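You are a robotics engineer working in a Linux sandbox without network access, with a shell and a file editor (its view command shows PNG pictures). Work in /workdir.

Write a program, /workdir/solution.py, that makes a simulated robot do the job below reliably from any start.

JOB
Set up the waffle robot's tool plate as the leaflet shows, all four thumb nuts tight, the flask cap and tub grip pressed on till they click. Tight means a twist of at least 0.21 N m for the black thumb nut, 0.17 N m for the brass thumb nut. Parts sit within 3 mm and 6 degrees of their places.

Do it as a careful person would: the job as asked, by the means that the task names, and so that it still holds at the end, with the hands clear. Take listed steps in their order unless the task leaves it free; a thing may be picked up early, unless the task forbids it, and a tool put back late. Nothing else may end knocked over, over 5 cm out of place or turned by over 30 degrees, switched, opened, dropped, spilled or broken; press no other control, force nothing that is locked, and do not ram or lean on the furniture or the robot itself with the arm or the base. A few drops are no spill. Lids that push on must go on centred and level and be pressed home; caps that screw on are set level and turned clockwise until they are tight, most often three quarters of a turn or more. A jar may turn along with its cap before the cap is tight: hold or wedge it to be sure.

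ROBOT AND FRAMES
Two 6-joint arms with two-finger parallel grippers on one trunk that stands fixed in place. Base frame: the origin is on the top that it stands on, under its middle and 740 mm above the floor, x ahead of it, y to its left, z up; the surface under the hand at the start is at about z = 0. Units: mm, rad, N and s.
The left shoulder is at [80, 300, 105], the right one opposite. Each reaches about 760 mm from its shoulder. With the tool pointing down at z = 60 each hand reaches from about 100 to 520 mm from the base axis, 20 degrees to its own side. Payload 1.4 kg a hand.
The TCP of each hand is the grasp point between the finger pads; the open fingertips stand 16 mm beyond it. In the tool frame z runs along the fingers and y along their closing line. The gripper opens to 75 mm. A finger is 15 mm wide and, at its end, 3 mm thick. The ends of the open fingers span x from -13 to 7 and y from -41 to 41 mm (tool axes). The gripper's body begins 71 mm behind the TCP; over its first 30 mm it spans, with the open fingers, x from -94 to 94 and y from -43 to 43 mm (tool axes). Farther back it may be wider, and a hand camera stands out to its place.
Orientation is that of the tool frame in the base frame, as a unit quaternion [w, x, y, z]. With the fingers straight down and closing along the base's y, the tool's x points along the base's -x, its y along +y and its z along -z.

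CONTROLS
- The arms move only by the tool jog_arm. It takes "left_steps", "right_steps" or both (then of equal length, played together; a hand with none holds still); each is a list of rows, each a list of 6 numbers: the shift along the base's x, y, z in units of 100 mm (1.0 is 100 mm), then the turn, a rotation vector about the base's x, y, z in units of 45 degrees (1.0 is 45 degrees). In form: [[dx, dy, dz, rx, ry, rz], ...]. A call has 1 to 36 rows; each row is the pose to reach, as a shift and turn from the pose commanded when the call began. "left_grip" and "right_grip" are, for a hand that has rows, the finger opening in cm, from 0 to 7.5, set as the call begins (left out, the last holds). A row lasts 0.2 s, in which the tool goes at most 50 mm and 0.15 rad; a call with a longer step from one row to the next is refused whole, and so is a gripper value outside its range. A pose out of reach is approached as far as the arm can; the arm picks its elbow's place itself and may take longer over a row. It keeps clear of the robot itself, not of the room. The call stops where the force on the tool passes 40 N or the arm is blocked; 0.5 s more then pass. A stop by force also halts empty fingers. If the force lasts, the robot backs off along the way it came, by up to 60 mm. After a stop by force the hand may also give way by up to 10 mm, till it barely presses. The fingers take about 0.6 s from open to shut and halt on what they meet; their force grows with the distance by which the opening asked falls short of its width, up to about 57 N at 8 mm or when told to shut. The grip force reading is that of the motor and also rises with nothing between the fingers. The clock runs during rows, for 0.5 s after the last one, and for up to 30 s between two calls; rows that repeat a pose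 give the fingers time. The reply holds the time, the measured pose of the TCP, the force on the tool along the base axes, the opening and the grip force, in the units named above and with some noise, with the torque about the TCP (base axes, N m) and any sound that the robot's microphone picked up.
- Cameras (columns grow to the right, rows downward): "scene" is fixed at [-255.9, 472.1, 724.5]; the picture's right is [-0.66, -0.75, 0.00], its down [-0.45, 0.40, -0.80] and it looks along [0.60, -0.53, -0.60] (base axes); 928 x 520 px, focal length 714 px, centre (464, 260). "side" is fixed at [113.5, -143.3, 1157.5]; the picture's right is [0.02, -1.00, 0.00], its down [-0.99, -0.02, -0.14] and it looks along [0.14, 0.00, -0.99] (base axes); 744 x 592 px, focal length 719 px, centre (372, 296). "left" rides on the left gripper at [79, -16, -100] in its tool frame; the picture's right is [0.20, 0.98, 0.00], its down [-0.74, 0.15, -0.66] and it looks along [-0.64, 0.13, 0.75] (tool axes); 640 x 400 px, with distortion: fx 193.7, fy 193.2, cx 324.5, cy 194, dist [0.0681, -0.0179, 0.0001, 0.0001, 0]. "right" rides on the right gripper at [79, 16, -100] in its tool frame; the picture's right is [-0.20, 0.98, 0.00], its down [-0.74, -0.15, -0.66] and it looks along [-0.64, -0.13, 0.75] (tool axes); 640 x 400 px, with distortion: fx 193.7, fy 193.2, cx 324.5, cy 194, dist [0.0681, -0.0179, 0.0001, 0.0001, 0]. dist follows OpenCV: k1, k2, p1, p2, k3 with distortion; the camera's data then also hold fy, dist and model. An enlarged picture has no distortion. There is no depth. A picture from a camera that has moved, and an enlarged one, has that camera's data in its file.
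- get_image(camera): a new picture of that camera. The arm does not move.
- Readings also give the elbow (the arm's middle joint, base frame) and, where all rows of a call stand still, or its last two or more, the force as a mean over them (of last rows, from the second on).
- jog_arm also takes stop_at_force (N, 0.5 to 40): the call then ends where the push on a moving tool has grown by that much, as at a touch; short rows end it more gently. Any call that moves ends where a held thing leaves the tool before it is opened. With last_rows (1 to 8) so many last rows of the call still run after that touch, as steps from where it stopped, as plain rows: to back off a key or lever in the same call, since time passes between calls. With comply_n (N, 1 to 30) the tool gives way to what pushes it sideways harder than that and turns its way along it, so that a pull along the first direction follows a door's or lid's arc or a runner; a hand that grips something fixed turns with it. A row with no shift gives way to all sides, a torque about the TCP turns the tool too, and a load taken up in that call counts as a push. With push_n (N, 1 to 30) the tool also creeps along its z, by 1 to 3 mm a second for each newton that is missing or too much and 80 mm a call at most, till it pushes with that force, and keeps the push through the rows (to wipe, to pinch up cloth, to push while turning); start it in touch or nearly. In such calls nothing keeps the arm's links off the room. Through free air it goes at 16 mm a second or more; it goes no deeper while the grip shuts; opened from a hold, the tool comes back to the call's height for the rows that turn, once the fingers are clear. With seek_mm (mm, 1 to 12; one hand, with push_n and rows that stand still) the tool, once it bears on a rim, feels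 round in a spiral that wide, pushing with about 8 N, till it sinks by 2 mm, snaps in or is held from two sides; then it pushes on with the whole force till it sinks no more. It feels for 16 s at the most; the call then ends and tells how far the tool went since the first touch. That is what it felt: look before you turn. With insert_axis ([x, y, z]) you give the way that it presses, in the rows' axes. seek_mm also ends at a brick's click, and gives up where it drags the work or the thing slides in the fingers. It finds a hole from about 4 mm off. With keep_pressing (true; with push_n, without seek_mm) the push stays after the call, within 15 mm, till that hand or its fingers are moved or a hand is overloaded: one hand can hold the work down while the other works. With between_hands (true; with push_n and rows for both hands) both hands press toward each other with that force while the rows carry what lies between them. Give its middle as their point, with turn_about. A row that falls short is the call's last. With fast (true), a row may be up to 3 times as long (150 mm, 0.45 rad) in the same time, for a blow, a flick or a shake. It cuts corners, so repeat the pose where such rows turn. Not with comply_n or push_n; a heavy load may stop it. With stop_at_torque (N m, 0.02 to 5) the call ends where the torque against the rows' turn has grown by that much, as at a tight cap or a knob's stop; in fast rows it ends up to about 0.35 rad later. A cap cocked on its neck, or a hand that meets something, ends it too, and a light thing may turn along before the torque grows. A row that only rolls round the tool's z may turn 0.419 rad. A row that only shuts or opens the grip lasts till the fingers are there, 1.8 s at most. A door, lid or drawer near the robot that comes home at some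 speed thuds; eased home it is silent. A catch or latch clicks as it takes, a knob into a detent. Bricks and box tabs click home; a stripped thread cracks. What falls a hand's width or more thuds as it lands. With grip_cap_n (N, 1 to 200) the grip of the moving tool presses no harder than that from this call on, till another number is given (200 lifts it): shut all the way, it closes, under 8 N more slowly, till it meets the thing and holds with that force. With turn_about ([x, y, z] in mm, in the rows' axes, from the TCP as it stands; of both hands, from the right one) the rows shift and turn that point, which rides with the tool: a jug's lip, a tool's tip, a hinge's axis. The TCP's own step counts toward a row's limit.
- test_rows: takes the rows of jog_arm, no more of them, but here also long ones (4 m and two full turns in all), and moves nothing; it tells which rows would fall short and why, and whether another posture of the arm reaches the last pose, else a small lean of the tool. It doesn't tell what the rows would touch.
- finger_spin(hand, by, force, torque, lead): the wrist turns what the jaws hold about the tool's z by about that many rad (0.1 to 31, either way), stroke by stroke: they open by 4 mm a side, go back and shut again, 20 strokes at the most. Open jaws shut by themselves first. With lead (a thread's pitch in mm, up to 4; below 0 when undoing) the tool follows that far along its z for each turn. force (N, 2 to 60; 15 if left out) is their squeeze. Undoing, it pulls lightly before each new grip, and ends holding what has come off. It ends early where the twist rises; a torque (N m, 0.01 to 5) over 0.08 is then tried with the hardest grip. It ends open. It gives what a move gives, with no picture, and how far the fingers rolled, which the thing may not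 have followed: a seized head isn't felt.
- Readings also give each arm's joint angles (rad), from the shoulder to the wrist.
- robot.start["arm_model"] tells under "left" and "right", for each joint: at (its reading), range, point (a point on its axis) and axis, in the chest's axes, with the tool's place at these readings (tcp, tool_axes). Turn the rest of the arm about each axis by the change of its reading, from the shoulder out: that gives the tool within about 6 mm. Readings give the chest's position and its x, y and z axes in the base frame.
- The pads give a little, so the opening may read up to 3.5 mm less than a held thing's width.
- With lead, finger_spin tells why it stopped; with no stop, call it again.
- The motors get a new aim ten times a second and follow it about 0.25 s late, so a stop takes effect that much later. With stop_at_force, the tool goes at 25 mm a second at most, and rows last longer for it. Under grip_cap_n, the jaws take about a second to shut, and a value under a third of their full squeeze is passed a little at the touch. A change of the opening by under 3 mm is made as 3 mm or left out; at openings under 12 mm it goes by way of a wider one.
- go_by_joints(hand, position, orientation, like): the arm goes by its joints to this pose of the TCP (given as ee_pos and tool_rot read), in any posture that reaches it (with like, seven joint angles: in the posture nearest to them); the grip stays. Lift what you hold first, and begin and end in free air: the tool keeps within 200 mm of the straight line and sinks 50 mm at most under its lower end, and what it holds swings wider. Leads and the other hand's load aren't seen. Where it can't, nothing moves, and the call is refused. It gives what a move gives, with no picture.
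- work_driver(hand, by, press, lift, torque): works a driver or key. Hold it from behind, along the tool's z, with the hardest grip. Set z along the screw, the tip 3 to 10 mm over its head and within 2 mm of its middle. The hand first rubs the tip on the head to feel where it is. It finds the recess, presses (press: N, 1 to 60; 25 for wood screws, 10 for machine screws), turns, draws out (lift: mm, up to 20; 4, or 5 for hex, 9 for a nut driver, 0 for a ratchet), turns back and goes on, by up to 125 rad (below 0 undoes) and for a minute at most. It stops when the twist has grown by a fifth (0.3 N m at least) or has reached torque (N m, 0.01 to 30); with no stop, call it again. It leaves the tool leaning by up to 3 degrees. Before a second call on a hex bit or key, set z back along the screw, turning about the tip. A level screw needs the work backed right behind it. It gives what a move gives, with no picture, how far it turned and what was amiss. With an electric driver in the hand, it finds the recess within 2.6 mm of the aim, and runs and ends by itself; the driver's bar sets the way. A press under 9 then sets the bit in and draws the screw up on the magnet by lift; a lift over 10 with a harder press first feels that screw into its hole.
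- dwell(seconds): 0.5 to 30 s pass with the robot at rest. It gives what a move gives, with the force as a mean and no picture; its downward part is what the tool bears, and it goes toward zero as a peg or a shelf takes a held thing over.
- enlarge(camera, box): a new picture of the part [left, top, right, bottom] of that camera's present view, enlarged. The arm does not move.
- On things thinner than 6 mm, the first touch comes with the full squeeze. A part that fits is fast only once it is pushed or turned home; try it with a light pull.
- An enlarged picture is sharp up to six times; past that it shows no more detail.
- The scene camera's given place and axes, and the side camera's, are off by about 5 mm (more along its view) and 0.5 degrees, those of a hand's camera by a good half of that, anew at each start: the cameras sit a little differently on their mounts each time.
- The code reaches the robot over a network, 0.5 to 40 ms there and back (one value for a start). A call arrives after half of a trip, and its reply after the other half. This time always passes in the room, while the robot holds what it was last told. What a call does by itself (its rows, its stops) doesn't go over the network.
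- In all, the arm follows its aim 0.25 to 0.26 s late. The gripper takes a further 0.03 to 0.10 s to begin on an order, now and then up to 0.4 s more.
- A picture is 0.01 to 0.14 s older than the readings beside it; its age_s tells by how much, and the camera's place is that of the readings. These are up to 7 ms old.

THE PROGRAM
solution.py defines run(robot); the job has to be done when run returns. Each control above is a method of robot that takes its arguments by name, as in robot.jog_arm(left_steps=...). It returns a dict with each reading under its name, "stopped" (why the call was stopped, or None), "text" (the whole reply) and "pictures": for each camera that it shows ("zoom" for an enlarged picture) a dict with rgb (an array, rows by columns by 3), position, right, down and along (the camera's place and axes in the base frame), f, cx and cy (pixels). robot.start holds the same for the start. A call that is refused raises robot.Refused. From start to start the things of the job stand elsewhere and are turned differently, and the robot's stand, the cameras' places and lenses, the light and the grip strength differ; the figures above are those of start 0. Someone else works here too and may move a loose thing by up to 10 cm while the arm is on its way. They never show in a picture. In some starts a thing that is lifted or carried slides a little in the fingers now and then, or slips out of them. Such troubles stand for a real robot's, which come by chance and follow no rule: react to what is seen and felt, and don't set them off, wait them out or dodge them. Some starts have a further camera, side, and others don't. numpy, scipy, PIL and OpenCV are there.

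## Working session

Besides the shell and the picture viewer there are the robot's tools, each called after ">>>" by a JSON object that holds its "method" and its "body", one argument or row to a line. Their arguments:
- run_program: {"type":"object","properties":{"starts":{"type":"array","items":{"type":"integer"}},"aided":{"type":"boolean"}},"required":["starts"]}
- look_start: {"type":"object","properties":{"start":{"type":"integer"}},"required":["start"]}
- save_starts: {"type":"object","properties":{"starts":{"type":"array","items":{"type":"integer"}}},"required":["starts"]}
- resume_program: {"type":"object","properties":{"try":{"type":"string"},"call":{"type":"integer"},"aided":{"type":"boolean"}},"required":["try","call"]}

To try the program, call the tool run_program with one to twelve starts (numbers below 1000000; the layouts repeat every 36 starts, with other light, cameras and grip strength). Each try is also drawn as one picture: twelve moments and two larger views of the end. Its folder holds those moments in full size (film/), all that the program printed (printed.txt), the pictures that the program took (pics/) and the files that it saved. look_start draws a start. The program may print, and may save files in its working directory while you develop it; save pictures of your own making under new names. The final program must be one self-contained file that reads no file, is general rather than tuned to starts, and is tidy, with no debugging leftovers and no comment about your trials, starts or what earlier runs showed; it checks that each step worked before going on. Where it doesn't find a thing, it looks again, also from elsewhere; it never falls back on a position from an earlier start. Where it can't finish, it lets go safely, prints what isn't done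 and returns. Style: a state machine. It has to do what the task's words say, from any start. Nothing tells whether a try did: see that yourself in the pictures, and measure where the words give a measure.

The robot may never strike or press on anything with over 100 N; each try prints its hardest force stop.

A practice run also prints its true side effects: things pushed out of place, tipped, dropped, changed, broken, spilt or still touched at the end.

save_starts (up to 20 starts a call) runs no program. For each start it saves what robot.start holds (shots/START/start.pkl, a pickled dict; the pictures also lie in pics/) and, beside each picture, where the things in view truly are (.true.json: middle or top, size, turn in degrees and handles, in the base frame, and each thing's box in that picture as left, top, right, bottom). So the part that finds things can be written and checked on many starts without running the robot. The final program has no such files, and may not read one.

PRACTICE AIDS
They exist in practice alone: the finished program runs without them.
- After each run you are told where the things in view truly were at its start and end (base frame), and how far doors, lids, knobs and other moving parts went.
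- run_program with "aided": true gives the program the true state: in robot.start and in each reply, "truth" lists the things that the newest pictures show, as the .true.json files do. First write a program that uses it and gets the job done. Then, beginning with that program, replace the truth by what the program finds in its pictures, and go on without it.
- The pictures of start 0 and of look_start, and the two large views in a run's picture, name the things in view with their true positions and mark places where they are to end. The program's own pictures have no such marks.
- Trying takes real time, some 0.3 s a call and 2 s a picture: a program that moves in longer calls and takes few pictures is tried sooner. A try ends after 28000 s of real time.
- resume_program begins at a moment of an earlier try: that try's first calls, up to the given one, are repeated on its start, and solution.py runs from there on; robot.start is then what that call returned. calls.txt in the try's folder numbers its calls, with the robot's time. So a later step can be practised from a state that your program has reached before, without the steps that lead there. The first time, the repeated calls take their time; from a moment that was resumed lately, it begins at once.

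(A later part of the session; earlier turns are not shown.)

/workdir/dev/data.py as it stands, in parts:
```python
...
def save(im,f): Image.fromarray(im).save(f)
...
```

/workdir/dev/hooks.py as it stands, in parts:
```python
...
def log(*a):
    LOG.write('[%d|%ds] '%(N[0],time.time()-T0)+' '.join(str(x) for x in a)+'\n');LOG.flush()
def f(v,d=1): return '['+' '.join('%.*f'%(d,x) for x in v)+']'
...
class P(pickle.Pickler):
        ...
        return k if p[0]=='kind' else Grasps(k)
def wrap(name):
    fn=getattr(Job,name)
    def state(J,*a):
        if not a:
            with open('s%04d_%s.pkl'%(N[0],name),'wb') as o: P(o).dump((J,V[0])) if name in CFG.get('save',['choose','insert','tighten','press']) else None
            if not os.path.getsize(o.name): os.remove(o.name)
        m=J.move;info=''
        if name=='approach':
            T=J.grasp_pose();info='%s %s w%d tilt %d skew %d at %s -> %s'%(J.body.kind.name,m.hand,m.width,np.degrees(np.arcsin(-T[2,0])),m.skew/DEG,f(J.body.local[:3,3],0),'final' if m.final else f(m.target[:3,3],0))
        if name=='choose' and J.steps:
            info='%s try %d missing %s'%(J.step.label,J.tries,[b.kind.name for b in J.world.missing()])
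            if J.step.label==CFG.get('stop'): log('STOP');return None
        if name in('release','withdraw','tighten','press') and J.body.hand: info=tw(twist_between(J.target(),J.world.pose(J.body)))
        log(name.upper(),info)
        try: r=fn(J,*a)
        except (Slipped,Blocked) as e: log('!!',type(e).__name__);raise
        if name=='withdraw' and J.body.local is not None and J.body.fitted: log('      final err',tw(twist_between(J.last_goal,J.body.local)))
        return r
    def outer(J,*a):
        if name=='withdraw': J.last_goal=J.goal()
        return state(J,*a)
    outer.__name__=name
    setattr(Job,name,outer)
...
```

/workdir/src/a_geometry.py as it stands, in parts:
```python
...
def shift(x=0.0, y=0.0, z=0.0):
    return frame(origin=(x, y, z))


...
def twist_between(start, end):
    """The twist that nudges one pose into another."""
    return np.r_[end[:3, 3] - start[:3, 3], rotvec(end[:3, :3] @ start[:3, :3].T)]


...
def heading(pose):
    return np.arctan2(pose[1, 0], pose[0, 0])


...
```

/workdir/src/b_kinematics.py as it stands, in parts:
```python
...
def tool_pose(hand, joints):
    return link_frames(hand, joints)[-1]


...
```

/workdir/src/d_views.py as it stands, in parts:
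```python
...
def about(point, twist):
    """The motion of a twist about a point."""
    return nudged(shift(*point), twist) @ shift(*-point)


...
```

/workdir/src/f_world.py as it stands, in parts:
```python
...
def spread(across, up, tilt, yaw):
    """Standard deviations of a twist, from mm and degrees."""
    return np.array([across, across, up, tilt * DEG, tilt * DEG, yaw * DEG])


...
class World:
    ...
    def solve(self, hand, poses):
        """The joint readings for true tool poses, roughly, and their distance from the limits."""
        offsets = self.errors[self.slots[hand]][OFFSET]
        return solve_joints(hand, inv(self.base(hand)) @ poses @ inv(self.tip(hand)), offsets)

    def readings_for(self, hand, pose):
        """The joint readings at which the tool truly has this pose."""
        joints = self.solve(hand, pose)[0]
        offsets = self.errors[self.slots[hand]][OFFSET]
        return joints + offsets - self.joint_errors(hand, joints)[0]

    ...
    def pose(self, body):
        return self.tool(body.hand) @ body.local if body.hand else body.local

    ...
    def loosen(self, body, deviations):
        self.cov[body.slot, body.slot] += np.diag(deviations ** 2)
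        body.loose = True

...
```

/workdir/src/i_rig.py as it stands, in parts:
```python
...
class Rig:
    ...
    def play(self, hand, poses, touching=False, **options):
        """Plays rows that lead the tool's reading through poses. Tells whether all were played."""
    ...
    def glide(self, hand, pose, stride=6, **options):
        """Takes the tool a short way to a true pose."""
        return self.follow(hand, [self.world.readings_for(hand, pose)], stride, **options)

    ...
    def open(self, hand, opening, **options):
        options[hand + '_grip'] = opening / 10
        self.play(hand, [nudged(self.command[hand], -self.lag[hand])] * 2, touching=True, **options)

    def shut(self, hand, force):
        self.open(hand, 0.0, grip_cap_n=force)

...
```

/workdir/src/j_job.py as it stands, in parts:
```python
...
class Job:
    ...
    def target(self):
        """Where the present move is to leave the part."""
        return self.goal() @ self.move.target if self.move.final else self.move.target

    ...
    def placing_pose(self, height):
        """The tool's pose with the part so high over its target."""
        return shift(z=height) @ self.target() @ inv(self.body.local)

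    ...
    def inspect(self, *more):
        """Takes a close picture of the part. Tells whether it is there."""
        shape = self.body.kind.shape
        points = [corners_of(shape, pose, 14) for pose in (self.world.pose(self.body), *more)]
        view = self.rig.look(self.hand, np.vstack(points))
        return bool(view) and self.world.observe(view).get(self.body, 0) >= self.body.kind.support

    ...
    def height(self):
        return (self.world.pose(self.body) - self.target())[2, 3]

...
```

```bash
cd /workdir; cat src/g_finder.py; sed -n 150,350p src/c_shapes.py
```

```text
from f_world import *

# ------------------------------------------------------------------------------------ finder

CELL = 2.0
AREA_X, AREA_Y = np.arange(-20, 740, CELL), np.arange(-900, 900, CELL)
AREA = grid(AREA_X, AREA_Y, [0]).reshape(len(AREA_X), len(AREA_Y), 3).astype(np.float32)


def ramp(values, low, high):
    return np.clip((values - low) / (high - low), 0, 1)


def colour_maps(view):
    """How much each pixel has each of the parts' colours, judged against the table's brown."""
    small = cv2.resize(view.smooth(1.2), None, fx=0.5, fy=0.5, interpolation=cv2.INTER_AREA)
    logs = np.log(small + 4)
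    tones = np.dstack([logs[..., 1], logs[..., 0] - logs[..., 1], logs[..., 1] - logs[..., 2]])
    spots = AREA[20:300:4, ::4].reshape(-1, 3)
    samples = view.lookup(tones, view.project(spots[view.shows(spots)])[0])
    brown = samples[(samples[:, 0] > 3.7) & (abs(samples[:, 1:] - 0.35) < 0.27).all(1)]
    if len(brown) < 30:
        return None
    light, warm, yellow = np.moveaxis(tones - np.median(brown, 0), -1, 0)
    red = ramp(warm, 0.15, 0.4) * ramp(warm - yellow, 0.3, 0.6)
    blue = ramp(yellow + warm, -0.75, -1.0) * ramp(light, -1.6, -1.3)
    neutral = ramp(warm + yellow, -0.2, -0.38) * (1 - blue) * ramp(yellow, 0.05, -0.05)
    dark = ramp(light, -0.6, -1.0) * (1 - blue) * ramp(yellow, 0.8, 0.5)
    black = np.maximum(dark, neutral * ramp(light, 0.0, -0.3))
    return {'red': red, 'blue': blue, 'black': black * (1 - red), 'corded': np.maximum(black, red),
            'grey': np.maximum(neutral, dark) * (1 - red), 'white': neutral * ramp(light, -0.5, -0.2),
            'brown': ramp(abs(warm) + abs(yellow), 0.4, 0.25) * ramp(light, -1.2, -0.9),
            'green': ramp(warm, -0.4, -0.7) * ramp(yellow, -0.2, 0.0),
            'yellow': ramp(yellow, 0.25, 0.6) * ramp(warm, -0.5, -0.3) * ramp(warm, 0.6, 0.4)}


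def explained(world, view):
    """Where the picture shows the robot or a body that is already known."""
    mask = view.blocked.copy()
    things = [(shape, view.pose @ place) for shape, place in view.screens]
    things += [(body.kind.shape, world.pose(body)) for body in world.found()]
    for shape, pose in things:
        for corners in shape.solids[1 if shape is KINDS['plate'].shape else 0:]:
            view.fill(mask, apply(pose, corners))
    return cv2.dilate(mask, np.ones((5, 5), np.uint8))


def table_map(view, image, height):
    """An image as it lies on the level plane at a height; 0.5 where it tells nothing."""
    axes = view.pose[:3, :3].T
    ratio = image.shape[1] / view.size[0]
    lens = np.array([[view.focal, 0, view.centre[0]], [0, view.focal, view.centre[1]], [0, 0, 1]])
    plane = np.c_[CELL * Y, CELL * X, np.array([AREA_X[0], AREA_Y[0], height]) - view.eye]
    homography = np.diag([ratio, ratio, 1]) @ lens @ axes @ plane
    flat = cv2.warpPerspective(image, homography, AREA.shape[1::-1], borderValue=0.5,
                               flags=cv2.INTER_LINEAR | cv2.WARP_INVERSE_MAP)
    depth = homography[2] @ np.array([0, 0, 1]) + np.add.outer(
        homography[2, 1] * np.arange(len(AREA_X)), homography[2, 0] * np.arange(len(AREA_Y)))
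    return np.where(depth > 20, flat, np.float32(0.5))


def spot(view, paint, kind, rest):
    """Poses at which a patch of the kind's colour has the outline of its core, with scores."""
    width, length, bottom, top = kind.core
    middle = apply(rest, (0, 0, (bottom + top) / 2))
    width, length, height = abs(rest[:3, :3]) @ (width, length, top - bottom)
    patch = np.minimum(*(table_map(view, paint, middle[2] + side * (height / 2 - 1))
                         for side in (1, -1)))
    is_round = not kind.folds and abs(rest[2, 2]) > 0.9
    corner = width / 2 - 2.5 if is_round else 2.0
    spacing = (width + length) / 12
    inner = rounded_outline(width - 5, length - 5, corner, spacing)[0]
    outer = rounded_outline(width + 8, length + 8, corner + 6.5, spacing)[0]
    probes = np.r_[inner, inner[::2] / 2, outer]
    inside = len(probes) - len(outer)
    weights = np.r_[np.full(inside, 0.5 / inside), np.full(len(outer), -0.5 / len(outer))]
    window = max(1, int(min(width, length) / CELL * 0.6))
    margin = int(np.hypot(width, length) / 2 / CELL) + 5
    stride = 3 if width > 200 else 1
    dense = cv2.blur(patch, (window, window)) > 0.68
    dense &= cv2.blur(patch, (2 * margin, 2 * margin)) < 0.93
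    cells = np.argwhere(dense[::stride, ::stride]) * stride
    if not len(cells):
        return []
    patch = np.pad(patch, margin, constant_values=0.5)
    index = (cells + margin) @ (patch.shape[1], 1)
    quarters = 2 if abs(width - length) > 3 else 1
    yaws = [0.0] if is_round else np.pi / 2 * quarters * midpoints(int(quarters * margin / 1.6))
    scores = np.array([patch.ravel()[index[:, None] + (apply(turn(Z, yaw), probes)[:, :2] / CELL)
                       .round().astype(int) @ (patch.shape[1], 1)] @ weights + 0.5 for yaw in yaws])
    best, found = scores.max(0), []
    while len(found) < 4 + kind.count and best.max() > 0.7:
        i = best.argmax()
        place = shift(*AREA[tuple(cells[i])]) @ turn(Z, yaws[scores[:, i].argmax()])
        alike = 4 if not kind.folds else kind.folds if abs(rest[2, 2]) > 0.9 else 1
        for quarter in range(0, max(4 // alike, 1), quarters):
            found_pose = place @ turn(Z, quarter * np.pi / 2) @ shift(-middle[0], -middle[1]) @ rest
            yield best[i], found_pose
        found.append(i)
        best[norm(cells - cells[i]) * CELL < min(max(width, length) / 2, 40)] = 0


@dataclass
class Sighting:
    kind: Kind
    seen: np.ndarray  # its pose in the camera's frame
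    support: float
    patch: float
    shown: float  # the share of its edges that lie in the open

    @property
    def merit(self):
        return self.support + self.patch + 0.3 * self.shown + 2 * (0.25 - self.kind.support)


def try_pose(world, view, kind, pose, deviations, patch=0.85):
    """Fits a kind of part near a pose."""
    others = [(body.kind.shape, world.pose(body)) for body in world.found()]
    cov = np.diag((deviations * kind.freedom) ** 2) + world.table_doubt(view, pose[:3, 3])
    for _ in range(2):
        edges = visible_edges(view, kind.shape, pose, others)
        if len(edges) < 20:
            return None
        middle = apply(pose, kind.shape.middle)
        fit = refine(view, edges, middle, cov, search(view, edges, middle, cov), (2.0, 1.4, 1.0))
        pose, cov = fit.motion @ pose, cov / 25
        if fit.support < kind.support - 0.1:
            return None
    shown = len(edges) / len(kind.shape.edges(apply(inv(pose), view.eye))[0])
    return Sighting(kind, inv(view.pose) @ pose, fit.support, patch, shown)


def on_table(view, brown, kind, pose):
    """Whether the table's brown, or what is known to stand on it, surrounds a part."""
    width, length = kind.core[:2]
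    ring = apply(pose, kind.shape.middle * (1, 1, 0)) * (1, 1, 0) + rounded_outline(
        *[np.hypot(width, length) + 30] * 2, np.hypot(width, length) / 2 + 15, 8)[0]
    pixels = view.project(ring)[0]
    return np.where(view.within(pixels), view.lookup(brown, pixels), 0.5).mean() > 0.5


def sightings(world, view, kinds):
    """What a picture shows of these kinds of part, the most convincing first."""
    colours = colour_maps(view)
    if colours is None:
        return []
    known = cv2.resize(explained(world, view), colours['red'].shape[::-1],
                       interpolation=cv2.INTER_NEAREST)
    brown = np.where(known, 0.6, colours['brown'])
    for plate in world.named('plate'):
        if plate.local is not None:
            top = np.zeros_like(view.blocked)
            view.fill(top, apply(plate.local, plate.kind.shape.solids[0]))
            brown = np.maximum(brown, cv2.resize(top, brown.shape[::-1]))
    found = []
    for kind in kinds:
        paint = np.where(known, 0.5, colours[kind.colour]).astype(np.float32)
        size = spread(12, 0.3, 0.1, 3) if kind.name == 'plate' else spread(2, 0.3, 0.3, 5)
        found += [try_pose(world, view, kind, pose, size, patch) for rest in kind.rests
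                  for patch, pose in spot(view, paint, kind, rest) if on_table(view, brown, kind, pose)]
    return sorted(filter(None, found), key=lambda sighting: -sighting.merit)


def overlapping(world, kind, pose):
    """The known bodies whose room a part at this pose would take up."""
    width, length, bottom, top = kind.core
    across = np.linspace(-0.4, 0.4, 5)
    points = apply(pose, grid(across * width, across * length, [(bottom + top) / 2]))
    points[:, 2] = lowest(kind.shape, pose) + 3
    backs = {body: inv(world.pose(body)) for body in world.found()}
    return [body for body, back in backs.items() if body.kind.shape.hides(
        apply(back, points), apply(back, pose[:3, 3] + 5000 * Z), 0).mean() > 0.18]


def enter(world, view, sighting):
    """Adds a sighted part to the world if the filter can square it with the picture."""
    kind, pose = sighting.kind, view.pose @ sighting.seen
    body = next(body for body in world.missing() if body.kind is kind)
    height = 0.1 if kind.core else 4
    world.put(body, world.settled(kind, pose), spread(30, height, height / 2, 5))
    body.merit, body.sure = sighting.merit, False
    if world.measure(view, body, pose @ inv(body.local)) < kind.support:
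        body.local = None
    return body


def find_plate_and_leaflet(world, view):
    (plate,), (leaflet,) = world.named('plate'), world.named('leaflet')
    if plate.local is None:
        for sighting in sightings(world, view, [plate.kind]):
            if plate.local is None and sighting.support > 0.8 and sighting.shown > 0.35:
                enter(world, view, sighting).sure = True
    if plate.local is not None and leaflet.local is None:
        sighting = try_pose(world, view, leaflet.kind, plate.local @ shift(-25, 262), spread(30, 1, 0.2, 4))
        if sighting and sighting.support > 0.85 and sighting.shown > 0.28:
            enter(world, view, sighting).sure = True


def scan(world, view, bar):
    """Refines the known bodies with a picture, adds new ones and replaces mistaken ones."""
    world.observe(view)
    for body in world.found():
        if body.misses >= 2 and not body.hand and not body.fitted:
            body.local = None
    judged = []
    for _ in range(3):
        count = len(world.missing())
        find_plate_and_leaflet(world, view)
        doubtful = {body: body.local for body in world.found() if not body.sure and body not in judged}
        for body in doubtful:
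            body.local = None
        kinds = {body.kind: None for body in world.missing() if body.kind.name not in ('plate', 'leaflet')}
        found = sightings(world, view, kinds)
        for body, pose in doubtful.items():
            body.local = pose
        for sighting in found:
            if sighting.merit > bar and sighting.shown > 0.7:
                judged += judge(world, view, sighting, judged)
        if len(world.missing()) >= count:
            break


def judge(world, view, sighting, judged):
    """Lets a sighting bear out a body, replace doubtful ones or add one. Tells which it is now."""
    kind = sighting.kind
    pose = world.settled(kind, view.pose @ sighting.seen)
    rivals = overlapping(world, kind, pose)
    for body in rivals:
        if body.kind is kind and body not in judged and kind.mismatch(pose, body.local)[1] < 15 * DEG:
            body.merit, body.sure = max(body.merit, sighting.merit), body.sure or sighting.shown > 0.9
            return [body]
    if any(body.sure or body in judged or body.merit > sighting.merit + 0.1 for body in rivals):
        return []
    others = [body for body in world.named(kind.name) if body.local is not None and body not in rivals]
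    if len(others) == kind.count:
        weakest = min(others, key=lambda body: body.merit + 9 * (body.sure or body in judged))
        if weakest.sure or weakest in judged or weakest.merit > sighting.merit:
            return []
        rivals.append(weakest)
    for body in rivals:
        body.local = None
    body = enter(world, view, sighting)
    return [body] if body.local is not None else []
        sight = eye - points
        nearest = np.clip(((self.middle - points) * sight).sum(1) / (sight * sight).sum(1), 0, 1)
        near = norm(points + sight * nearest[:, None] - self.middle) < self.radius + 3
        if near.any() and self.solids:
            planes = self.planes.reshape(-1, 4)
            depth = grow - planes[:, 3] - points[near] @ planes[:, :3].T
            rate = sight[near] @ planes[:, :3].T
            rate[abs(rate) < 1e-9] = 1e-9
            crossing, size = depth / rate, (-1, *self.planes.shape[:2])
            enters = np.where(rate < 0, crossing, 0).reshape(size).max(2)
            leaves = np.where(rate > 0, crossing, 1).reshape(size).min(2)
            hidden[near] = (np.maximum(enters, 0) < np.minimum(leaves, 1)).any(1)
        return hidden


# Each part's origin is the middle of its main body's underside, as it sits on the plate. The
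# plate's x runs to the right and its y away from the robot.

PLATE_TOP, STUD_Y, STUD_TOP, PIN_GAP = 12.0, -78.0, 34.0, 26.0
STUD_X = {'dock': -125.0, 'holder': -35.0, 'cradle': 50.0}
HOLE_Y = {'dock': -67.0, 'holder': -69.0, 'cradle': -105.0}
TUBE, PULL_PINS = (130.0, 45.0), (130.0, -55.0)


def plate_shape():
    shape = Shape(5.0)
    shape.block(0, 0, 350, 200, 0, PLATE_TOP, 7)
    shape.spacing = 2.0
    for x in STUD_X.values():
        shape.pin(x, STUD_Y, 8, PLATE_TOP, STUD_TOP, 1.5)
        shape.pin(x, STUD_Y + PIN_GAP, 8, PLATE_TOP, 23, 1.5)
    for side in (1, -1):
        shape.pin(PULL_PINS[0] + 13 * side, PULL_PINS[1], 8, PLATE_TOP, 26, 1.5)
    for i, j in CORNERS:
        shape.disc(165 * i, 90 * j, 4.2, PLATE_TOP, 'mark')
    shape.rod(*TUBE, 32, PLATE_TOP, 64)
    return shape


def mount_shape(kind):
    """The dock, the holder or the cradle, with its tab."""
    shape = Shape(2.5 if kind == 'cradle' else 2.0)
    if kind == 'dock':
        shape.tray(70, 54, 12, 4, 4)
    elif kind == 'cradle':
        shape.tray(58, 130, 16, 3, 4)
    else:
        shape.block(0, 0, 58, 58, 0, 36, 4)
        shape.disc(0, 0, 51, 36, 'rim')
    root = HOLE_Y[kind] + 40
    shape.block(0, root - 25.5, 30, 59, 0, 10, 4, keep=lambda x, y: y < root - 1,
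                corners=((1, -1), (-1, -1)))
    for y in (HOLE_Y[kind], HOLE_Y[kind] + PIN_GAP):
        shape.disc(0, y, 9, 10, 'rim')
    return shape


def fork_body_shape():
    shape = Shape()
    shape.block(0, 0, 60, 44, 0, 10, 2, rings=('foot',))
    shape.block(0, 0, 25, 44, 10, 16, 0.3, rings=('top',), corners=())
    for i in (1, -1):
        shape.block(27.75 * i, 0, 4.5, 44, 10, 16, 0.3, rings=('top',), corners=((i, 1), (i, -1)))
        for j in (1, -1):
            shape.block(19 * i, 20.25 * j, 15, 3.5, 10, 13, 0.1, rings=('top',), corners=(),
                        keep=lambda x, y: abs(abs(x) - 19) < 6.5)
    shape.pin(0, 0, 6, 16, 45, 1)
    return shape


def skewer_shape():
    shape = Shape()
    shape.block(0, 0, 12, 36, 0, 12)
    shape.spacing = 3.0
    shape.flank(0, 6, (1.5, 1.5), (18, 92), lying=True)
    shape.solid(0, 62, 2.4, 88, 4.8, 7.2)
    return shape


def clamp_shape():
    shape = Shape()
    shape.block(0, 0, 60, 36, 0, 16, 2.5, rings=('top',))
    shape.ring(0, 0, 60, 36, 2.5, 0, 'foot', keep=lambda x, y: abs(abs(x) - 19) > 7)
    shape.disc(0, 0, 6.8, 16, 'rim')
    return shape


def nut_shape(diameter, collar, bore):
    shape = Shape()
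    shape.rod(0, 0, diameter, 5, 16)
    shape.rod(0, 0, collar, 0, 5, rings=('foot',))
    shape.disc(0, 0, bore, 16, 'rim')
    shape.disc(0, 0, bore, 0, 'mouth')
    return shape


def cap_shape():
    shape = Shape()
    shape.rod(0, 0, 29, 0, 17.5)
    return shape


def flask_shape():
    shape = Shape()
    shape.balls.append((20, 24.2, 4, 41))
    shape.flank(0, 0, (10.5, 10.5), (46, 92))
    shape.disc(0, 0, 21, 92, 'clear')
    shape.solid(0, 0, 19, 19, 0, 91, 9.5)
    shape.hull([(r * np.cos(a), r * np.sin(a), z) for a in np.arange(8) * np.pi / 4
                for r, z in ((12, 0), (23, 14), (23, 26), (11, 41))])
    return shape


def tub_shape():
    shape = Shape(2.5)
    shape.block(0, 49, 50, 24, 0, 36, 2)
    shape.block(0, 49, 12, 12, 36, 45, 2)
    shape.block(0, -12, 50, 99, 0, 43, 5, rings=('foot',), solid=False)
    shape.ring(0, -12, 50, 99, 5, 43, 'clear')
    shape.walls(-12, 50, 99, 43, 2.5, 2.5)
    return shape


def pull_shape():
    shape = Shape()
    shape.block(0, 0, 50, 36, 25, 31.5, 4, rings=('top',))
    shape.block(0, 0, 50, 36, 0, 19.5, 4, rings=('foot',))
    shape.block(0, 0, 52.6, 38.6, 19.5, 25, 5)
    return shape


def brush_shape():
    shape = Shape()
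    shape.rod(0, 0, 30, 48, 71.5)
    shape.rod(0, 0, 22, 38, 48, rings=('foot',))
    shape.flank(0, 0, (8, 6), (0, 24))
    shape.disc(0, 0, 16, 0, 'foot')
    shape.solid(0, 0, 12, 12, 0, 38, 6)
    shape.solid(0, 0, 15.5, 15.5, 0, 3, 7.75)
    return shape


def grip_shape():
    shape = Shape()
    shape.block(0, 0, 32, 22, 0, 27, 2)
    shape.ring(0, 0, 12.5, 12.5, 0.1, 0, 'mouth')
    return shape


def stand_shape():
    shape = Shape()
    shape.block(0, 0, 46, 46, 0, 52, 4)
    shape.disc(0, 0, 24, 52, 'rim')
    return shape


def leaflet_shape(width=423.0, depth=157.0, height=260.0):
    shape = Shape(6.0)
    face = [(-width / 2, 0, 0), (width / 2, 0, 0), (width / 2, depth, height),
            (-width / 2, depth, height)]
    for start, end in zip(face, face[1:] + face[:1]):
        shape.line(start, end)
    shape.hull(face + [(side * width / 2, 2 * depth, 0) for side in (1, -1)])
    return shape


OPEN = 75.0
TIP_IN, TIP_OUT, TIP_BACK = (5.04, 0.17, 15.6), (5.99, 2.71, 15.87), (-6.24, -0.12, 14.55)
KNUCKLE, ROOT, HEEL = (6.09, 7.56, -12.01), (6.34, 24.99, -54.31), (-40.58, 1.13, -24.8)


def finger_shape(side):
    """One finger in the tool frame, with its pad at y = 0."""
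    shape = Shape()
    corners = [TIP_IN, TIP_OUT, TIP_BACK, KNUCKLE, ROOT, HEEL, (6, 0, -10), (7, 2.5, -63),
               (7, 26, -63), (-50, 1, -63), (-50, 20, -63)]
    shape.hull(np.array(corners) * (1, side, 1))
    return shape


def open_fingers_shape():
    """The outline that the open fingers show to their own camera."""
    shape = Shape(1.0)
    for side, (start, end, first, last) in itertools.product((1, -1), (
            (TIP_OUT, KNUCKLE, 0.08, 0.9), (KNUCKLE, ROOT, 0.05, 0.8), (TIP_IN, TIP_OUT, 0.2, 0.8),
            (TIP_IN, TIP_BACK, 0.25, 0.85), (TIP_BACK, HEEL, 0.08, 0.7))):
        start, end = (np.array([start, end]) + Y * OPEN / 2) * (1, side, 1)
        shape.line(start + first * (end - start), start + last * (end - start))
    shape.radius = 60.0
    return shape


def palm_shape():
    shape = Shape()
    shape.solid(-42, 0, 104, 110, -90, -60)
    shape.solid(-44, 0, 70, 70, -200, -90, 35)
    return shape


FINGERS = {side: finger_shape(side) for side in (1, -1)}
PALM = palm_shape()
```

```bash
cd /workdir; mkdir -p tmp; cat > tmp/x1.py <<'E'
rig,w,hand=J.rig,J.world,J.hand
log(R.start['text'][:1500])
axis=J.target()[:3,3]
def rolled(pose,a,dz=0): return shift(z=dz)@about(axis,np.r_[0,0,0,0,0,a])@pose
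tool=w.tool(hand)
A=np.arange(-360,360,10)
sp=[w.solve(hand,rolled(tool,a*DEG)) for a in A]
for a,(j,s) in list(zip(A,sp))[::3][6:19]: log(a,f(j/DEG,0),round(s/DEG,1))
for h in (7,6,5,4,3,2):
    rig.glide(hand,J.placing_pose(h),2,touching=True); log('height',J.height())
J.inspect()
E
cat > dev/cfg.json <<'E'
{"keep":1,"resume":"009_start5/s0172_tighten.pkl","script":"/workdir/tmp/x1.py"}
E
grep -n "def about" -A6 src/*.py
```

```text
src/d_views.py:176:def about(point, twist):
src/d_views.py-177-    """The motion of a twist about a point."""
src/d_views.py-178-    return nudged(shift(*point), twist) @ shift(*-point)
src/d_views.py-179-
src/d_views.py-180-
src/d_views.py-181-def edge_normals(view, edges):
src/d_views.py-182-    """The edges' pixels, their normals in the picture, and the pixels that a mm moves them."""
```

>>> {"method": "resume_program", "body": {
  "try": "009_start5",
  "call": 172
}}

```text
start 5: the program ran to its end; ended at 296 s after 7 calls; force stops 0; side effects: plate nut is still touched; picture: runs/010_start5/film.png
truly, at the start (base frame, mm): fork dock middle [268.0, 108.0, 6.0], turned 99.0 degrees; flask holder middle [420.0, 73.0, 18.0], turned -60.0 degrees; tub cradle middle [207.0, -397.0, 8.0], turned -89.0 degrees; fork body middle [242.0, 208.0, 23.0], turned -24.0 degrees; fork skewer middle [517.0, 196.0, 6.0], turned -74.0 degrees; fork skewer middle [219.0, 302.0, 6.0], turned 54.0 degrees; fork clamp middle [453.0, 309.0, 8.0], turned 15.0 degrees; small flask middle [592.0, -467.0, 46.0], turned -80.0 degrees; small batter tub middle [197.0, -511.0, 23.0], turned -101.0 degrees; corded pull block middle [389.0, -394.0, 16.0], turned 131.0 degrees; oil brush middle [473.0, -555.0, 36.0], turned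 -79.0 degrees; black thumb nut middle [483.0, -177.0, 8.0], turned -155.0 degrees; black thumb nut middle [192.0, -55.0, 8.0], turned 79.0 degrees; black thumb nut middle [516.0, -56.0, 8.0], turned -64.0 degrees; brass thumb nut middle [466.0, -291.0, 8.0], turned -12.0 degrees; flask cap middle [138.0, -138.0, 9.0], turned 47.0 degrees
truly, at the end (base frame, mm): fork dock middle [277.0, -25.0, 18.0], turned -90.0 degrees; flask holder middle [278.0, -115.0, 30.0], turned -90.0 degrees; tub cradle middle [314.0, -200.0, 20.0], turned -90.0 degrees; fork body middle [242.0, 208.0, 23.0], turned -24.0 degrees; fork skewer middle [517.0, 196.0, 6.0], turned -74.0 degrees; fork skewer middle [219.0, 302.0, 6.0], turned 54.0 degrees; fork clamp middle [453.0, 309.0, 8.0], turned 15.0 degrees; small flask middle [592.0, -467.0, 46.0], turned -80.0 degrees; small batter tub middle [197.0, -511.0, 23.0], turned -101.0 degrees; corded pull block middle [389.0, -394.0, 16.0], turned 131.0 degrees; oil brush middle [473.0, -555.0, 36.0], turned -79.0 degrees; black thumb nut middle [483.0, -177.0, 8.0], turned -155.0 degrees; black thumb nut middle [237.0, -200.0, 37.0], turned -43.0 degrees; black thumb nut middle [516.0, -56.0, 8.0], turned -64.0 degrees; brass thumb nut middle [466.0, -291.0, 8.0], turned -12.0 degrees; flask cap middle [138.0, -138.0, 9.0], turned 47.0 degrees
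```

```bash
cd /workdir; cat runs/010_start5/log.txt | cut -c1-250
```

```text
[172|0s] t: 289.2
left_ee_pos: [196.4, 537.8, 306.8]
left_tool_rot: [0.251, -0.479, 0.827, 0.154]
left_force: [0.1, 0.4, 0.0]
left_moment: [0.03, 0.06, -0.06]
left_finger_gap: 34.8
left_gripper_force: 0.2
left_joint angles: [-1.038, -0.138, 0.0, 1.241, 1.442, 1.59, 0.005]
left_elbow: [52.1, 285.8, 367.0]
right_ee_pos: [238.0, -204.7, 51.2]
right_tool_rot: [-0.023, -0.262, 0.965, -0.007]
right_force: [0.7, 0.0, 0.7]
right_moment: [-0.02, 0.03, -0.02]
right_finger_gap: 26.1
right_gripper_force: 56.0
right_joint angles: [0.501, -0.009, 0.0, 2.142, 1.054, 1.574, -0.03]
right_elbow: [75.9, -291.2, 369.0]
right joints allow a turn about the tool's z of: [2.269, -2.094]
chest position: [-0.2, -0.1, 104.7]
chest axes: [[1.0, 0.0, 0.0], [0.0, 1.0, 0.0], [0.0, 0.0, 1.0]]
[172|0s] -180 [28 -21 49 -26 -0 -177] -59.4
[172|0s] -150 [21 -19 48 -26 -0 -140] -22.5
[172|0s] -120 [17 -14 45 -28 -0 -107] 11.3
[172|0s] -90 [17 -9 40 -29 -0 -76] 27.0
[172|0s] -60 [19 -4 36 -30 -0 -49] 27.5
[172|0s] -30 [24 -1 34 -30 -0 -23] 27.6
[172|0s] 0 [29 -0 33 -30 -0 2] 27.6
[172|0s] 30 [34 -1 34 -30 -0 27] 27.6
[172|0s] 60 [38 -5 37 -29 -0 53] 27.4
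[172|0s] 90 [40 -10 41 -29 -0 81] 26.8
[172|0s] 120 [39 -15 45 -28 -0 111] 6.8
[172|0s] 150 [35 -19 48 -26 -0 145] -27.5
[172|0s] 180 [28 -21 49 -26 -0 -177] -59.4
[173|1s]     jog_ar r 2 [-0.0 -0.0 -1.0]  -> [238.5 -205.1 49.8] F [-1 1 1] M [-0.06 0.03 -0.04] gap 26.1 56.1  
[173|1s] height 7.312713203747787
[174|2s]     jog_ar r 2 [-0.0 0.0 -1.0]  -> [238.9 -205.3 48.9] F [1 0 3] M [-0.06 0.06 -0.01] gap 26.1 55.5  
[174|2s] height 6.414067257047243
[175|3s]     jog_ar r 2 [-0.0 0.0 -1.0]  -> [239.0 -205.3 48.7] F [2 2 6] M [-0.27 0.10 0.05] gap 26.1 56.1  
[175|3s] height 6.214005115756933
[176|4s]     jog_ar r 3 [-0.0 0.0 -1.0]  -> [239.0 -205.3 48.7] F [1 1 6] M [-0.25 0.11 0.00] gap 26.1 55.3  
[176|4s] height 6.214005115756933
[177|5s]     jog_ar r 3 [-0.0 0.0 -1.0]  -> [238.6 -204.8 48.5] F [4 2 11] M [-0.19 0.04 0.01] gap 26.1 56.3  
[177|5s] height 6.008765778160562
[178|7s]     jog_ar r 4 [-0.0 0.0 -1.0]  -> [238.6 -205.2 48.4] F [4 3 15] M [-0.15 0.01 0.02] gap 26.1 56.1  
[178|7s] height 5.912760615473026
[179|8s]   view 35 right cradle 0.97 nut 0.86
[179|8s]       held err [0.8 0.1 6.0][-0.1 -0.3 -0.3] slide [-0.5 -0.3 0.5][0.2 -0.1 -0.0]
```

```bash
cd /workdir; cat > tmp/x1.py <<'E'
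rig,w,hand=J.rig,J.world,J.hand
axis=J.target()[:3,3]
def rolled(pose,a,dz=0): return shift(z=dz)@about(axis,np.r_[0,0,0,0,0,a])@pose
tool=J.placing_pose(5.5)
rig.glide(hand,tool,2,touching=True)
def state():
    t=w.tool(hand); e=twist_between(tool,t)
    log('      at',f(t[:3,3]-tool[:3,3]),round(np.degrees(heading(t@inv(tool))),1))
def go(a0,a1,z0,z1,rate=0.14,**k):
    n=int(abs(a1-a0)*DEG/rate)+1
    poses=[tool_pose(hand,w.readings_for(hand,rolled(tool,a*DEG,z))) for a,z in zip(np.linspace(a0,a1,n+1)[1:],np.linspace(z0,z1,n+1)[1:])]
    r=rig.play(hand,poses,touching=True,**k);state();return r
w.put(J.body,w.pose(J.body),spread(0.2,0.5,0.3,0),J.base)
z=0
def drop(a): return -a/360*1.25
for a in range(0,-100,-25): go(a,a-25,z,z+drop(25));z+=drop(25)
for s in range(3):
    rig.open(hand,38)
    go(-100,100,z,z)
    w.loosen(J.body,spread(0.1,1,0.1,0));J.inspect();log('height',J.height())
    rig.shut(hand,25)
    for a in range(100,-100,-50): go(a,a-50,z,z+drop(50));z+=drop(50)
rig.open(hand,38)
w.loosen(J.body,spread(0.1,1,0.1,0));J.inspect();log('height',J.height())
E
```

```text
(no output)
```

>>> {"method": "resume_program", "body": {
  "try": "009_start5",
  "call": 172
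}}

```text
start 5: the program ran to its end; ended at 346 s after 31 calls; force stops 0; side effects: none; picture: runs/011_start5/film.png
truly, at the start (base frame, mm): fork dock middle [268.0, 108.0, 6.0], turned 99.0 degrees; flask holder middle [420.0, 73.0, 18.0], turned -60.0 degrees; tub cradle middle [207.0, -397.0, 8.0], turned -89.0 degrees; fork body middle [242.0, 208.0, 23.0], turned -24.0 degrees; fork skewer middle [517.0, 196.0, 6.0], turned -74.0 degrees; fork skewer middle [219.0, 302.0, 6.0], turned 54.0 degrees; fork clamp middle [453.0, 309.0, 8.0], turned 15.0 degrees; small flask middle [592.0, -467.0, 46.0], turned -80.0 degrees; small batter tub middle [197.0, -511.0, 23.0], turned -101.0 degrees; corded pull block middle [389.0, -394.0, 16.0], turned 131.0 degrees; oil brush middle [473.0, -555.0, 36.0], turned -79.0 degrees; black thumb nut middle [483.0, -177.0, 8.0], turned -155.0 degrees; black thumb nut middle [192.0, -55.0, 8.0], turned 79.0 degrees; black thumb nut middle [516.0, -56.0, 8.0], turned -64.0 degrees; brass thumb nut middle [466.0, -291.0, 8.0], turned -12.0 degrees; flask cap middle [138.0, -138.0, 9.0], turned 47.0 degrees
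truly, at the end (base frame, mm): fork dock middle [277.0, -25.0, 18.0], turned -90.0 degrees; flask holder middle [278.0, -115.0, 30.0], turned -90.0 degrees; tub cradle middle [314.0, -200.0, 20.0], turned -90.0 degrees; fork body middle [242.0, 208.0, 23.0], turned -24.0 degrees; fork skewer middle [517.0, 196.0, 6.0], turned -74.0 degrees; fork skewer middle [219.0, 302.0, 6.0], turned 54.0 degrees; fork clamp middle [453.0, 309.0, 8.0], turned 15.0 degrees; small flask middle [592.0, -467.0, 46.0], turned -80.0 degrees; small batter tub middle [197.0, -511.0, 23.0], turned -101.0 degrees; corded pull block middle [389.0, -394.0, 16.0], turned 131.0 degrees; oil brush middle [473.0, -555.0, 36.0], turned -79.0 degrees; black thumb nut middle [483.0, -177.0, 8.0], turned -155.0 degrees; black thumb nut middle [237.0, -200.0, 35.0], turned -19.0 degrees; black thumb nut middle [516.0, -56.0, 8.0], turned -64.0 degrees; brass thumb nut middle [466.0, -291.0, 8.0], turned -12.0 degrees; flask cap middle [138.0, -138.0, 9.0], turned 47.0 degrees
```

```bash
cd /workdir; cat runs/011_start5/log.txt | cut -c1-250
```

```text
[173|1s]     jog_ar r 3 [-0.0 0.0 -2.5]  -> [238.8 -205.1 48.9] F [2 2 5] M [-0.01 0.06 -0.03] gap 26.1 56.1  
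[174|3s]     jog_ar r 4 [-0.6 0.9 -0.4]  -> [238.1 -204.3 48.2] F [4 1 9] M [-0.09 0.17 0.09] gap 26.1 56.0  
[174|3s]       at [0.6 -0.0 0.5] -24.7
[175|4s]     jog_ar r 4 [-0.3 0.8 -0.7]  -> [237.6 -203.8 47.6] F [-2 -1 9] M [-0.08 -0.17 0.04] gap 26.1 56.5  
[175|4s]       at [0.6 -0.1 0.4] -49.6
[176|6s]     jog_ar r 4 [-0.1 0.6 -0.9]  -> [237.0 -203.1 46.9] F [3 -1 6] M [0.16 -0.14 0.08] gap 26.1 55.7  
[176|6s]       at [0.3 0.1 0.5] -74.5
[177|7s]     jog_ar r 4 [0.2 0.4 -1.0]  -> [236.9 -202.6 46.0] F [3 1 7] M [-0.29 -0.11 0.07] gap 26.1 56.0  
[177|7s]       at [0.3 0.3 0.5] -99.8
[178|8s]     jog_ar r 2 [0.0 0.0 0.0] {'right_grip': 3.8} -> [237.0 -203.1 46.1] F [1 -1 0] M [0.00 -0.01 0.01] gap 38.1 0.1  
[179|11s]     jog_ar r 25 [3.3 -4.4 1.0]  -> [240.7 -206.1 45.2] F [2 3 0] M [0.00 -0.04 -0.07] gap 38.1 0.0  
[179|11s]       at [0.8 -0.0 -1.1] 99.3
[180|12s]   view 35 right cradle 0.95 plate 0.89 nut 0.81
[180|12s] height 7.3137962788853095
[181|13s]     jog_ar r 2 [0.0 0.0 0.0] {'grip_cap_n': 25, 'right_grip': 0.0} -> [240.2 -206.1 45.3] F [0 1 3] M [0.08 0.03 0.02] gap 27.0 21.3  
[182|15s]     jog_ar r 7 [-1.3 0.2 1.4]  -> [239.8 -206.4 46.6] F [-1 -2 -1] M [-0.06 0.05 0.07] gap 27.0 21.3  
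[182|15s]       at [0.7 -0.3 -1.2] 50.4
[183|17s]     jog_ar r 7 [-1.4 1.4 0.0]  -> [238.3 -205.4 46.9] F [-1 1 2] M [-0.05 -0.07 0.04] gap 27.0 21.3  
[183|17s]       at [0.4 -0.4 -1.2] 0.3
[184|19s]     jog_ar r 7 [-0.9 1.8 -1.1]  -> [237.3 -204.1 45.6] F [5 2 1] M [0.03 0.07 0.07] gap 27.0 20.8  
[184|19s]       at [0.4 -0.4 -1.6] -49.9
[185|20s]     jog_ar r 7 [0.2 1.0 -1.9]  -> [236.6 -202.4 43.6] F [-2 -3 -0] M [0.10 -0.09 0.04] gap 27.0 21.0  
[185|20s]       at [0.1 0.6 -1.9] -99.9
[186|21s]     jog_ar r 2 [0.0 0.0 0.0] {'right_grip': 3.8} -> [237.4 -202.2 44.1] F [-1 -1 2] M [-0.04 0.02 0.03] gap 38.1 0.0  
[187|24s]     jog_ar r 25 [3.3 -4.5 1.0]  -> [241.0 -204.5 45.3] F [2 1 1] M [0.02 0.03 -0.04] gap 38.1 0.1  
[187|24s]       at [1.2 1.8 -1.2] 99.2
[188|25s]   view 36 right cradle 0.95 plate 0.82 nut 0.82
[188|26s] height 6.790006228339021
[189|27s]     jog_ar r 2 [0.0 0.0 0.0] {'grip_cap_n': 25, 'right_grip': 0.0} -> [239.9 -205.7 44.9] F [-4 -2 -0] M [0.08 -0.11 0.03] gap 26.7 21.1  
[190|29s]     jog_ar r 7 [-1.2 0.5 1.3]  -> [240.1 -205.7 45.9] F [-2 -2 0] M [-0.02 -0.04 0.04] gap 26.7 22.3  
[190|29s]       at [1.1 0.3 -2.0] 50.3
[191|31s]     jog_ar r 7 [-1.4 1.3 -0.0]  -> [238.8 -204.7 45.8] F [-0 -1 -0] M [0.15 0.13 0.06] gap 26.7 22.1  
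[191|31s]       at [0.9 0.3 -2.3] 0.1
[192|33s]     jog_ar r 7 [-0.9 1.8 -1.1]  -> [238.0 -204.2 45.0] F [4 0 2] M [0.00 0.13 0.07] gap 26.4 21.8  
[192|33s]       at [1.2 -0.6 -2.2] -50.0
[193|34s]     jog_ar r 7 [0.2 1.0 -1.9]  -> [236.9 -203.3 43.1] F [-4 -2 1] M [0.03 -0.31 0.10] gap 26.4 21.4  
[193|34s]       at [0.4 -0.4 -2.4] -99.9
[194|35s]     jog_ar r 2 [0.0 0.0 0.0] {'right_grip': 3.8} -> [236.8 -202.5 42.8] F [-0 -1 0] M [-0.06 0.01 0.07] gap 38.4 0.0  
[195|38s]     jog_ar r 25 [3.4 -4.6 1.1]  -> [241.2 -205.8 44.2] F [2 3 -0] M [0.04 -0.03 -0.06] gap 38.4 0.1  
[195|38s]       at [1.5 0.5 -2.3] 99.2
[196|38s]   view 37 right cradle 0.96 plate 0.83 nut 0.78
[196|39s] height 6.08993305726737
[197|40s]     jog_ar r 2 [0.0 0.0 0.0] {'grip_cap_n': 25, 'right_grip': 0.0} -> [240.4 -206.1 44.3] F [-2 -2 0] M [0.13 -0.06 0.03] gap 26.7 20.8  
[198|41s]     jog_ar r 7 [-1.2 0.5 1.3]  -> [239.8 -206.2 45.4] F [-1 -1 0] M [0.01 0.08 0.08] gap 26.7 21.0  
[198|41s]       at [0.7 -0.2 -2.5] 50.2
[199|43s]     jog_ar r 7 [-1.5 1.4 -0.0]  -> [238.6 -205.4 45.2] F [-0 -0 0] M [-0.07 0.09 0.06] gap 26.7 21.3  
[199|43s]       at [0.7 -0.5 -2.9] 0.1
[200|44s]     jog_ar r 7 [-0.9 1.8 -1.1]  -> [237.4 -203.7 44.5] F [3 1 1] M [0.01 0.10 0.10] gap 26.7 20.7  
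[200|44s]       at [0.6 -0.1 -2.8] -49.8
[201|46s]     jog_ar r 7 [0.2 1.0 -1.9]  -> [236.9 -202.7 42.4] F [1 -2 1] M [-0.12 0.15 0.05] gap 26.7 21.1  
[201|46s]       at [0.4 0.1 -3.1] -100.0
[202|46s]     jog_ar r 2 [0.0 0.0 0.0] {'right_grip': 3.8} -> [236.9 -202.7 42.3] F [-1 -0 0] M [-0.05 0.00 0.10] gap 37.8 0.1  
[203|47s]   view 38 right cradle 0.95 nut 0.94
[203|47s] height 4.663404440213924
```

```bash
cd /workdir; python3 - <<'E'
s=open('dev/hooks.py').read()
s=s.replace("def wrap(name):","def save(J,name):\n    with open('s%04d_%s.pkl'%(N[0],name),'wb') as o: P(o).dump((J,V[0]))\ndef wrap(name):")
open('dev/hooks.py','w').write(s)
E
cat > tmp/x0.py <<'E'
rig,w,hand=J.rig,J.world,J.hand
axis=J.target()[:3,3]
def rolled(pose,a,dz=0): return shift(z=dz)@about(axis,np.r_[0,0,0,0,0,a])@pose
def state():
    t=w.tool(hand); e=twist_between(tool,t)
    log('      at',f(t[:3,3]-tool[:3,3]),round(np.degrees(heading(t@inv(tool))),1))
def go(a0,a1,z0,z1,rate=0.14,**k):
    n=int(abs(a1-a0)*DEG/rate)+1
    poses=[tool_pose(hand,w.readings_for(hand,rolled(tool,a*DEG,z))) for a,z in zip(np.linspace(a0,a1,n+1)[1:],np.linspace(z0,z1,n+1)[1:])]
    r=rig.play(hand,poses,touching=True,**k);state();return r
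def drop(a): return -a/360*1.25
E
cat > tmp/x1.py <<'E'
exec(open('/workdir/tmp/x0.py').read())
tool=J.tool0=J.placing_pose(6.5)
rig.glide(hand,tool,2,touching=True)
w.put(J.body,w.pose(J.body),spread(0.2,0.5,0.3,0),J.base)
z=0
go(0,-105,z,z+drop(105));z+=drop(105)
for s in range(8):
    rig.open(hand,38)
    try: go(-105,105,z,z,0.4)
    except R.Refused as e:
        log('refused',e); go(-105,105,z,z,0.4,fast=True)
    if s%2: w.loosen(J.body,spread(0.1,1,0.1,0));J.inspect();log('height',J.height())
    rig.shut(hand,25)
    try: go(105,-105,z,z+drop(210),0.4)
    except R.Refused as e: go(105,-105,z,z+drop(210),0.4,fast=True)
    z+=drop(210)
rig.open(hand,38)
go(-105,105,z,z)
w.loosen(J.body,spread(0.1,1,0.1,0));J.inspect();log('height',J.height())
J.z=z;save(J,'tighten')
E
```

```text
(no output)
```

>>> {"method": "resume_program", "body": {
  "try": "009_start5",
  "call": 172
}}

```text
start 5: the program ran to its end; ended at 363 s after 41 calls; force stops 0; side effects: none; picture: runs/012_start5/film.png
truly, at the start (base frame, mm): fork dock middle [268.0, 108.0, 6.0], turned 99.0 degrees; flask holder middle [420.0, 73.0, 18.0], turned -60.0 degrees; tub cradle middle [207.0, -397.0, 8.0], turned -89.0 degrees; fork body middle [242.0, 208.0, 23.0], turned -24.0 degrees; fork skewer middle [517.0, 196.0, 6.0], turned -74.0 degrees; fork skewer middle [219.0, 302.0, 6.0], turned 54.0 degrees; fork clamp middle [453.0, 309.0, 8.0], turned 15.0 degrees; small flask middle [592.0, -467.0, 46.0], turned -80.0 degrees; small batter tub middle [197.0, -511.0, 23.0], turned -101.0 degrees; corded pull block middle [389.0, -394.0, 16.0], turned 131.0 degrees; oil brush middle [473.0, -555.0, 36.0], turned -79.0 degrees; black thumb nut middle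 [483.0, -177.0, 8.0], turned -155.0 degrees; black thumb nut middle [192.0, -55.0, 8.0], turned 79.0 degrees; black thumb nut middle [516.0, -56.0, 8.0], turned -64.0 degrees; brass thumb nut middle [466.0, -291.0, 8.0], turned -12.0 degrees; flask cap middle [138.0, -138.0, 9.0], turned 47.0 degrees
truly, at the end (base frame, mm): fork dock middle [277.0, -25.0, 18.0], turned -90.0 degrees; flask holder middle [278.0, -115.0, 30.0], turned -90.0 degrees; tub cradle middle [314.0, -200.0, 20.0], turned -90.0 degrees; fork body middle [242.0, 208.0, 23.0], turned -24.0 degrees; fork skewer middle [517.0, 196.0, 6.0], turned -74.0 degrees; fork skewer middle [219.0, 302.0, 6.0], turned 54.0 degrees; fork clamp middle [453.0, 309.0, 8.0], turned 15.0 degrees; small flask middle [592.0, -467.0, 46.0], turned -80.0 degrees; small batter tub middle [197.0, -511.0, 23.0], turned -101.0 degrees; corded pull block middle [389.0, -394.0, 16.0], turned 131.0 degrees; oil brush middle [473.0, -555.0, 36.0], turned -79.0 degrees; black thumb nut middle [483.0, -177.0, 8.0], turned -155.0 degrees; black thumb nut middle [237.0, -200.0, 31.0], turned -22.0 degrees; black thumb nut middle [516.0, -56.0, 8.0], turned -64.0 degrees; brass thumb nut middle [466.0, -291.0, 8.0], turned -12.0 degrees; flask cap middle [138.0, -138.0, 9.0], turned 47.0 degrees
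```

```bash
cd /workdir; cat runs/012_start5/log.txt | cut -c1-250 | grep -v _grip
```

```text
[173|1s]     jog_ar r 2 [-0.0 -0.0 -1.5]  -> [238.8 -205.1 49.1] F [1 2 1] M [-0.08 0.03 -0.04] gap 26.1 56.1  
[174|4s]     jog_ar r 14 [-0.7 2.8 -3.1]  -> [237.0 -202.9 45.8] F [2 -0 5] M [-0.09 -0.06 0.10] gap 26.1 56.0  
[174|4s]       at [0.3 -0.1 -0.5] -105.0
[176|6s]     jog_ar r 10 [3.3 -4.4 0.9]  -> [241.3 -204.8 46.4] F [-4 -2 -2] M [0.02 -0.06 -0.06] gap 38.1 0.1  
[176|6s]       at [1.3 1.2 -0.7] 104.2
[178|9s]     jog_ar r 10 [-3.4 4.3 -1.7]  -> [237.3 -203.9 44.5] F [2 0 1] M [0.08 -0.16 0.06] gap 26.4 21.3  
[178|9s]       at [0.7 -1.0 -1.8] -104.8
[180|11s]     jog_ar r 10 [3.4 -4.4 1.0]  -> [241.6 -205.1 45.3] F [3 2 1] M [0.00 0.03 -0.05] gap 38.4 0.1  
[180|11s]       at [1.7 0.9 -1.8] 104.1
[181|12s]   view 35 right cradle 0.98 plate 0.91 nut 0.80
[181|12s] height 6.884318827727668
[183|15s]     jog_ar r 10 [-4.0 4.5 -1.6]  -> [236.5 -202.2 43.5] F [3 0 2] M [0.05 -0.18 0.11] gap 26.4 21.2  
[183|15s]       at [0.2 0.9 -2.9] -104.9
[185|17s]     jog_ar r 10 [3.4 -4.6 0.9]  -> [241.3 -204.7 43.8] F [-1 -0 -1] M [0.00 -0.02 -0.06] gap 37.5 0.0  
[185|17s]       at [1.9 1.3 -3.4] 104.0
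[187|20s]     jog_ar r 10 [-3.2 4.2 -1.7]  -> [236.9 -203.1 42.5] F [2 0 -0] M [0.02 -0.26 0.10] gap 26.7 21.5  
[187|20s]       at [0.7 -0.0 -3.9] -104.6
[189|22s]     jog_ar r 10 [3.2 -4.2 1.0]  -> [241.3 -205.2 44.2] F [2 0 0] M [0.02 -0.03 -0.05] gap 37.5 0.0  
[189|22s]       at [1.9 0.8 -3.0] 103.9
[190|22s]   view 36 right cradle 0.97 plate 0.82 nut 0.77
[190|22s] height 5.501221736622657
[192|26s]     jog_ar r 10 [-3.2 4.5 -1.5]  -> [237.2 -203.3 42.6] F [2 2 0] M [-0.12 -0.16 0.10] gap 26.7 21.4  
[192|26s]       at [0.9 -0.3 -3.9] -104.8
[194|27s]     jog_ar r 10 [3.4 -4.3 1.0]  -> [241.7 -205.1 43.6] F [-1 -0 -1] M [0.00 -0.07 -0.02] gap 37.5 0.1  
[194|27s]       at [2.2 0.8 -3.8] 104.1
[196|30s]     jog_ar r 10 [-3.2 4.1 -1.7]  -> [237.1 -202.9 41.4] F [-0 1 0] M [-0.02 -0.23 0.07] gap 26.7 21.2  
[196|30s]       at [0.8 0.1 -5.1] -104.5
[198|32s]     jog_ar r 10 [3.2 -4.1 1.0]  -> [241.4 -205.0 42.5] F [-2 -1 1] M [0.04 0.00 -0.02] gap 37.8 0.0  
[198|32s]       at [1.9 0.9 -4.9] 104.2
[199|33s]   view 37 right cradle 0.98 plate 0.90 nut 0.79
[199|33s] height 4.0066341335282125
[201|36s]     jog_ar r 10 [-3.0 4.0 -1.8]  -> [237.3 -203.3 40.9] F [3 0 3] M [-0.06 -0.28 0.09] gap 26.7 21.4  
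[201|36s]       at [0.9 -0.3 -5.6] -105.0
[203|38s]     jog_ar r 10 [3.2 -4.0 1.0]  -> [241.2 -204.6 42.1] F [2 2 2] M [-0.01 0.00 -0.05] gap 37.8 0.1  
[203|38s]       at [1.5 1.3 -5.2] 104.4
[205|40s]     jog_ar r 10 [-3.3 4.1 -1.8]  -> [236.9 -203.1 39.9] F [2 1 3] M [-0.04 -0.25 0.06] gap 26.7 21.7  
[205|40s]       at [0.4 -0.1 -6.6] -104.8
[207|42s]     jog_ar r 10 [3.3 -4.1 1.0]  -> [241.2 -205.0 41.1] F [-0 1 -1] M [0.04 0.00 -0.08] gap 37.8 0.0  
[207|42s]       at [1.6 0.9 -6.2] 104.3
[208|43s]   view 38 right cradle 0.98 plate 0.88 nut 0.76
[208|43s] height 2.5049519797160578
[210|47s]     jog_ar r 10 [-3.4 4.0 -1.8]  -> [236.9 -202.5 39.2] F [2 -0 5] M [-0.06 -0.25 0.09] gap 26.7 21.7  
[210|47s]       at [0.6 0.6 -7.2] -104.8
[212|50s]     jog_ar r 27 [3.3 -4.2 1.0]  -> [241.8 -206.1 40.9] F [1 1 -1] M [0.01 -0.05 -0.04] gap 37.8 0.1  
[212|50s]       at [2.3 -0.0 -6.4] 104.2
[213|51s]   view 39 right cradle 0.98 plate 0.90 nut 0.75
[213|51s] height 1.8291029760501267
```

```bash
cd /workdir; cat > tmp/x1.py <<'E'
exec(open('/workdir/tmp/x0.py').read())
tool=J.tool0;z=J.z+0.7
for s in range(3):
    rig.shut(hand,25)
    for a in range(105,-105,-30):
        go(a,a-30,z,z+drop(30),0.3);z+=drop(30)
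        if rig.reply[hand+'_moment'][2]>0.2: break
    else:
        rig.open(hand,38);go(-105,105,z,z,0.4);w.loosen(J.body,spread(0.1,1,0.1,0));J.inspect();log('height',J.height())
        continue
    break
J.z=z;J.a=a-30;save(J,'tighten')
for a in range(J.a,max(J.a-100,-105),-10): go(a,a-10,z,z)
rig.open(hand,38)
w.loosen(J.body,spread(0.1,1,0.1,0));J.inspect();log('height',J.height())
E
cat > dev/cfg.json <<'E'
{"keep":1,"resume":"012_start5/s0213_tighten.pkl","script":"/workdir/tmp/x1.py"}
E
```

```text
(no output)
```

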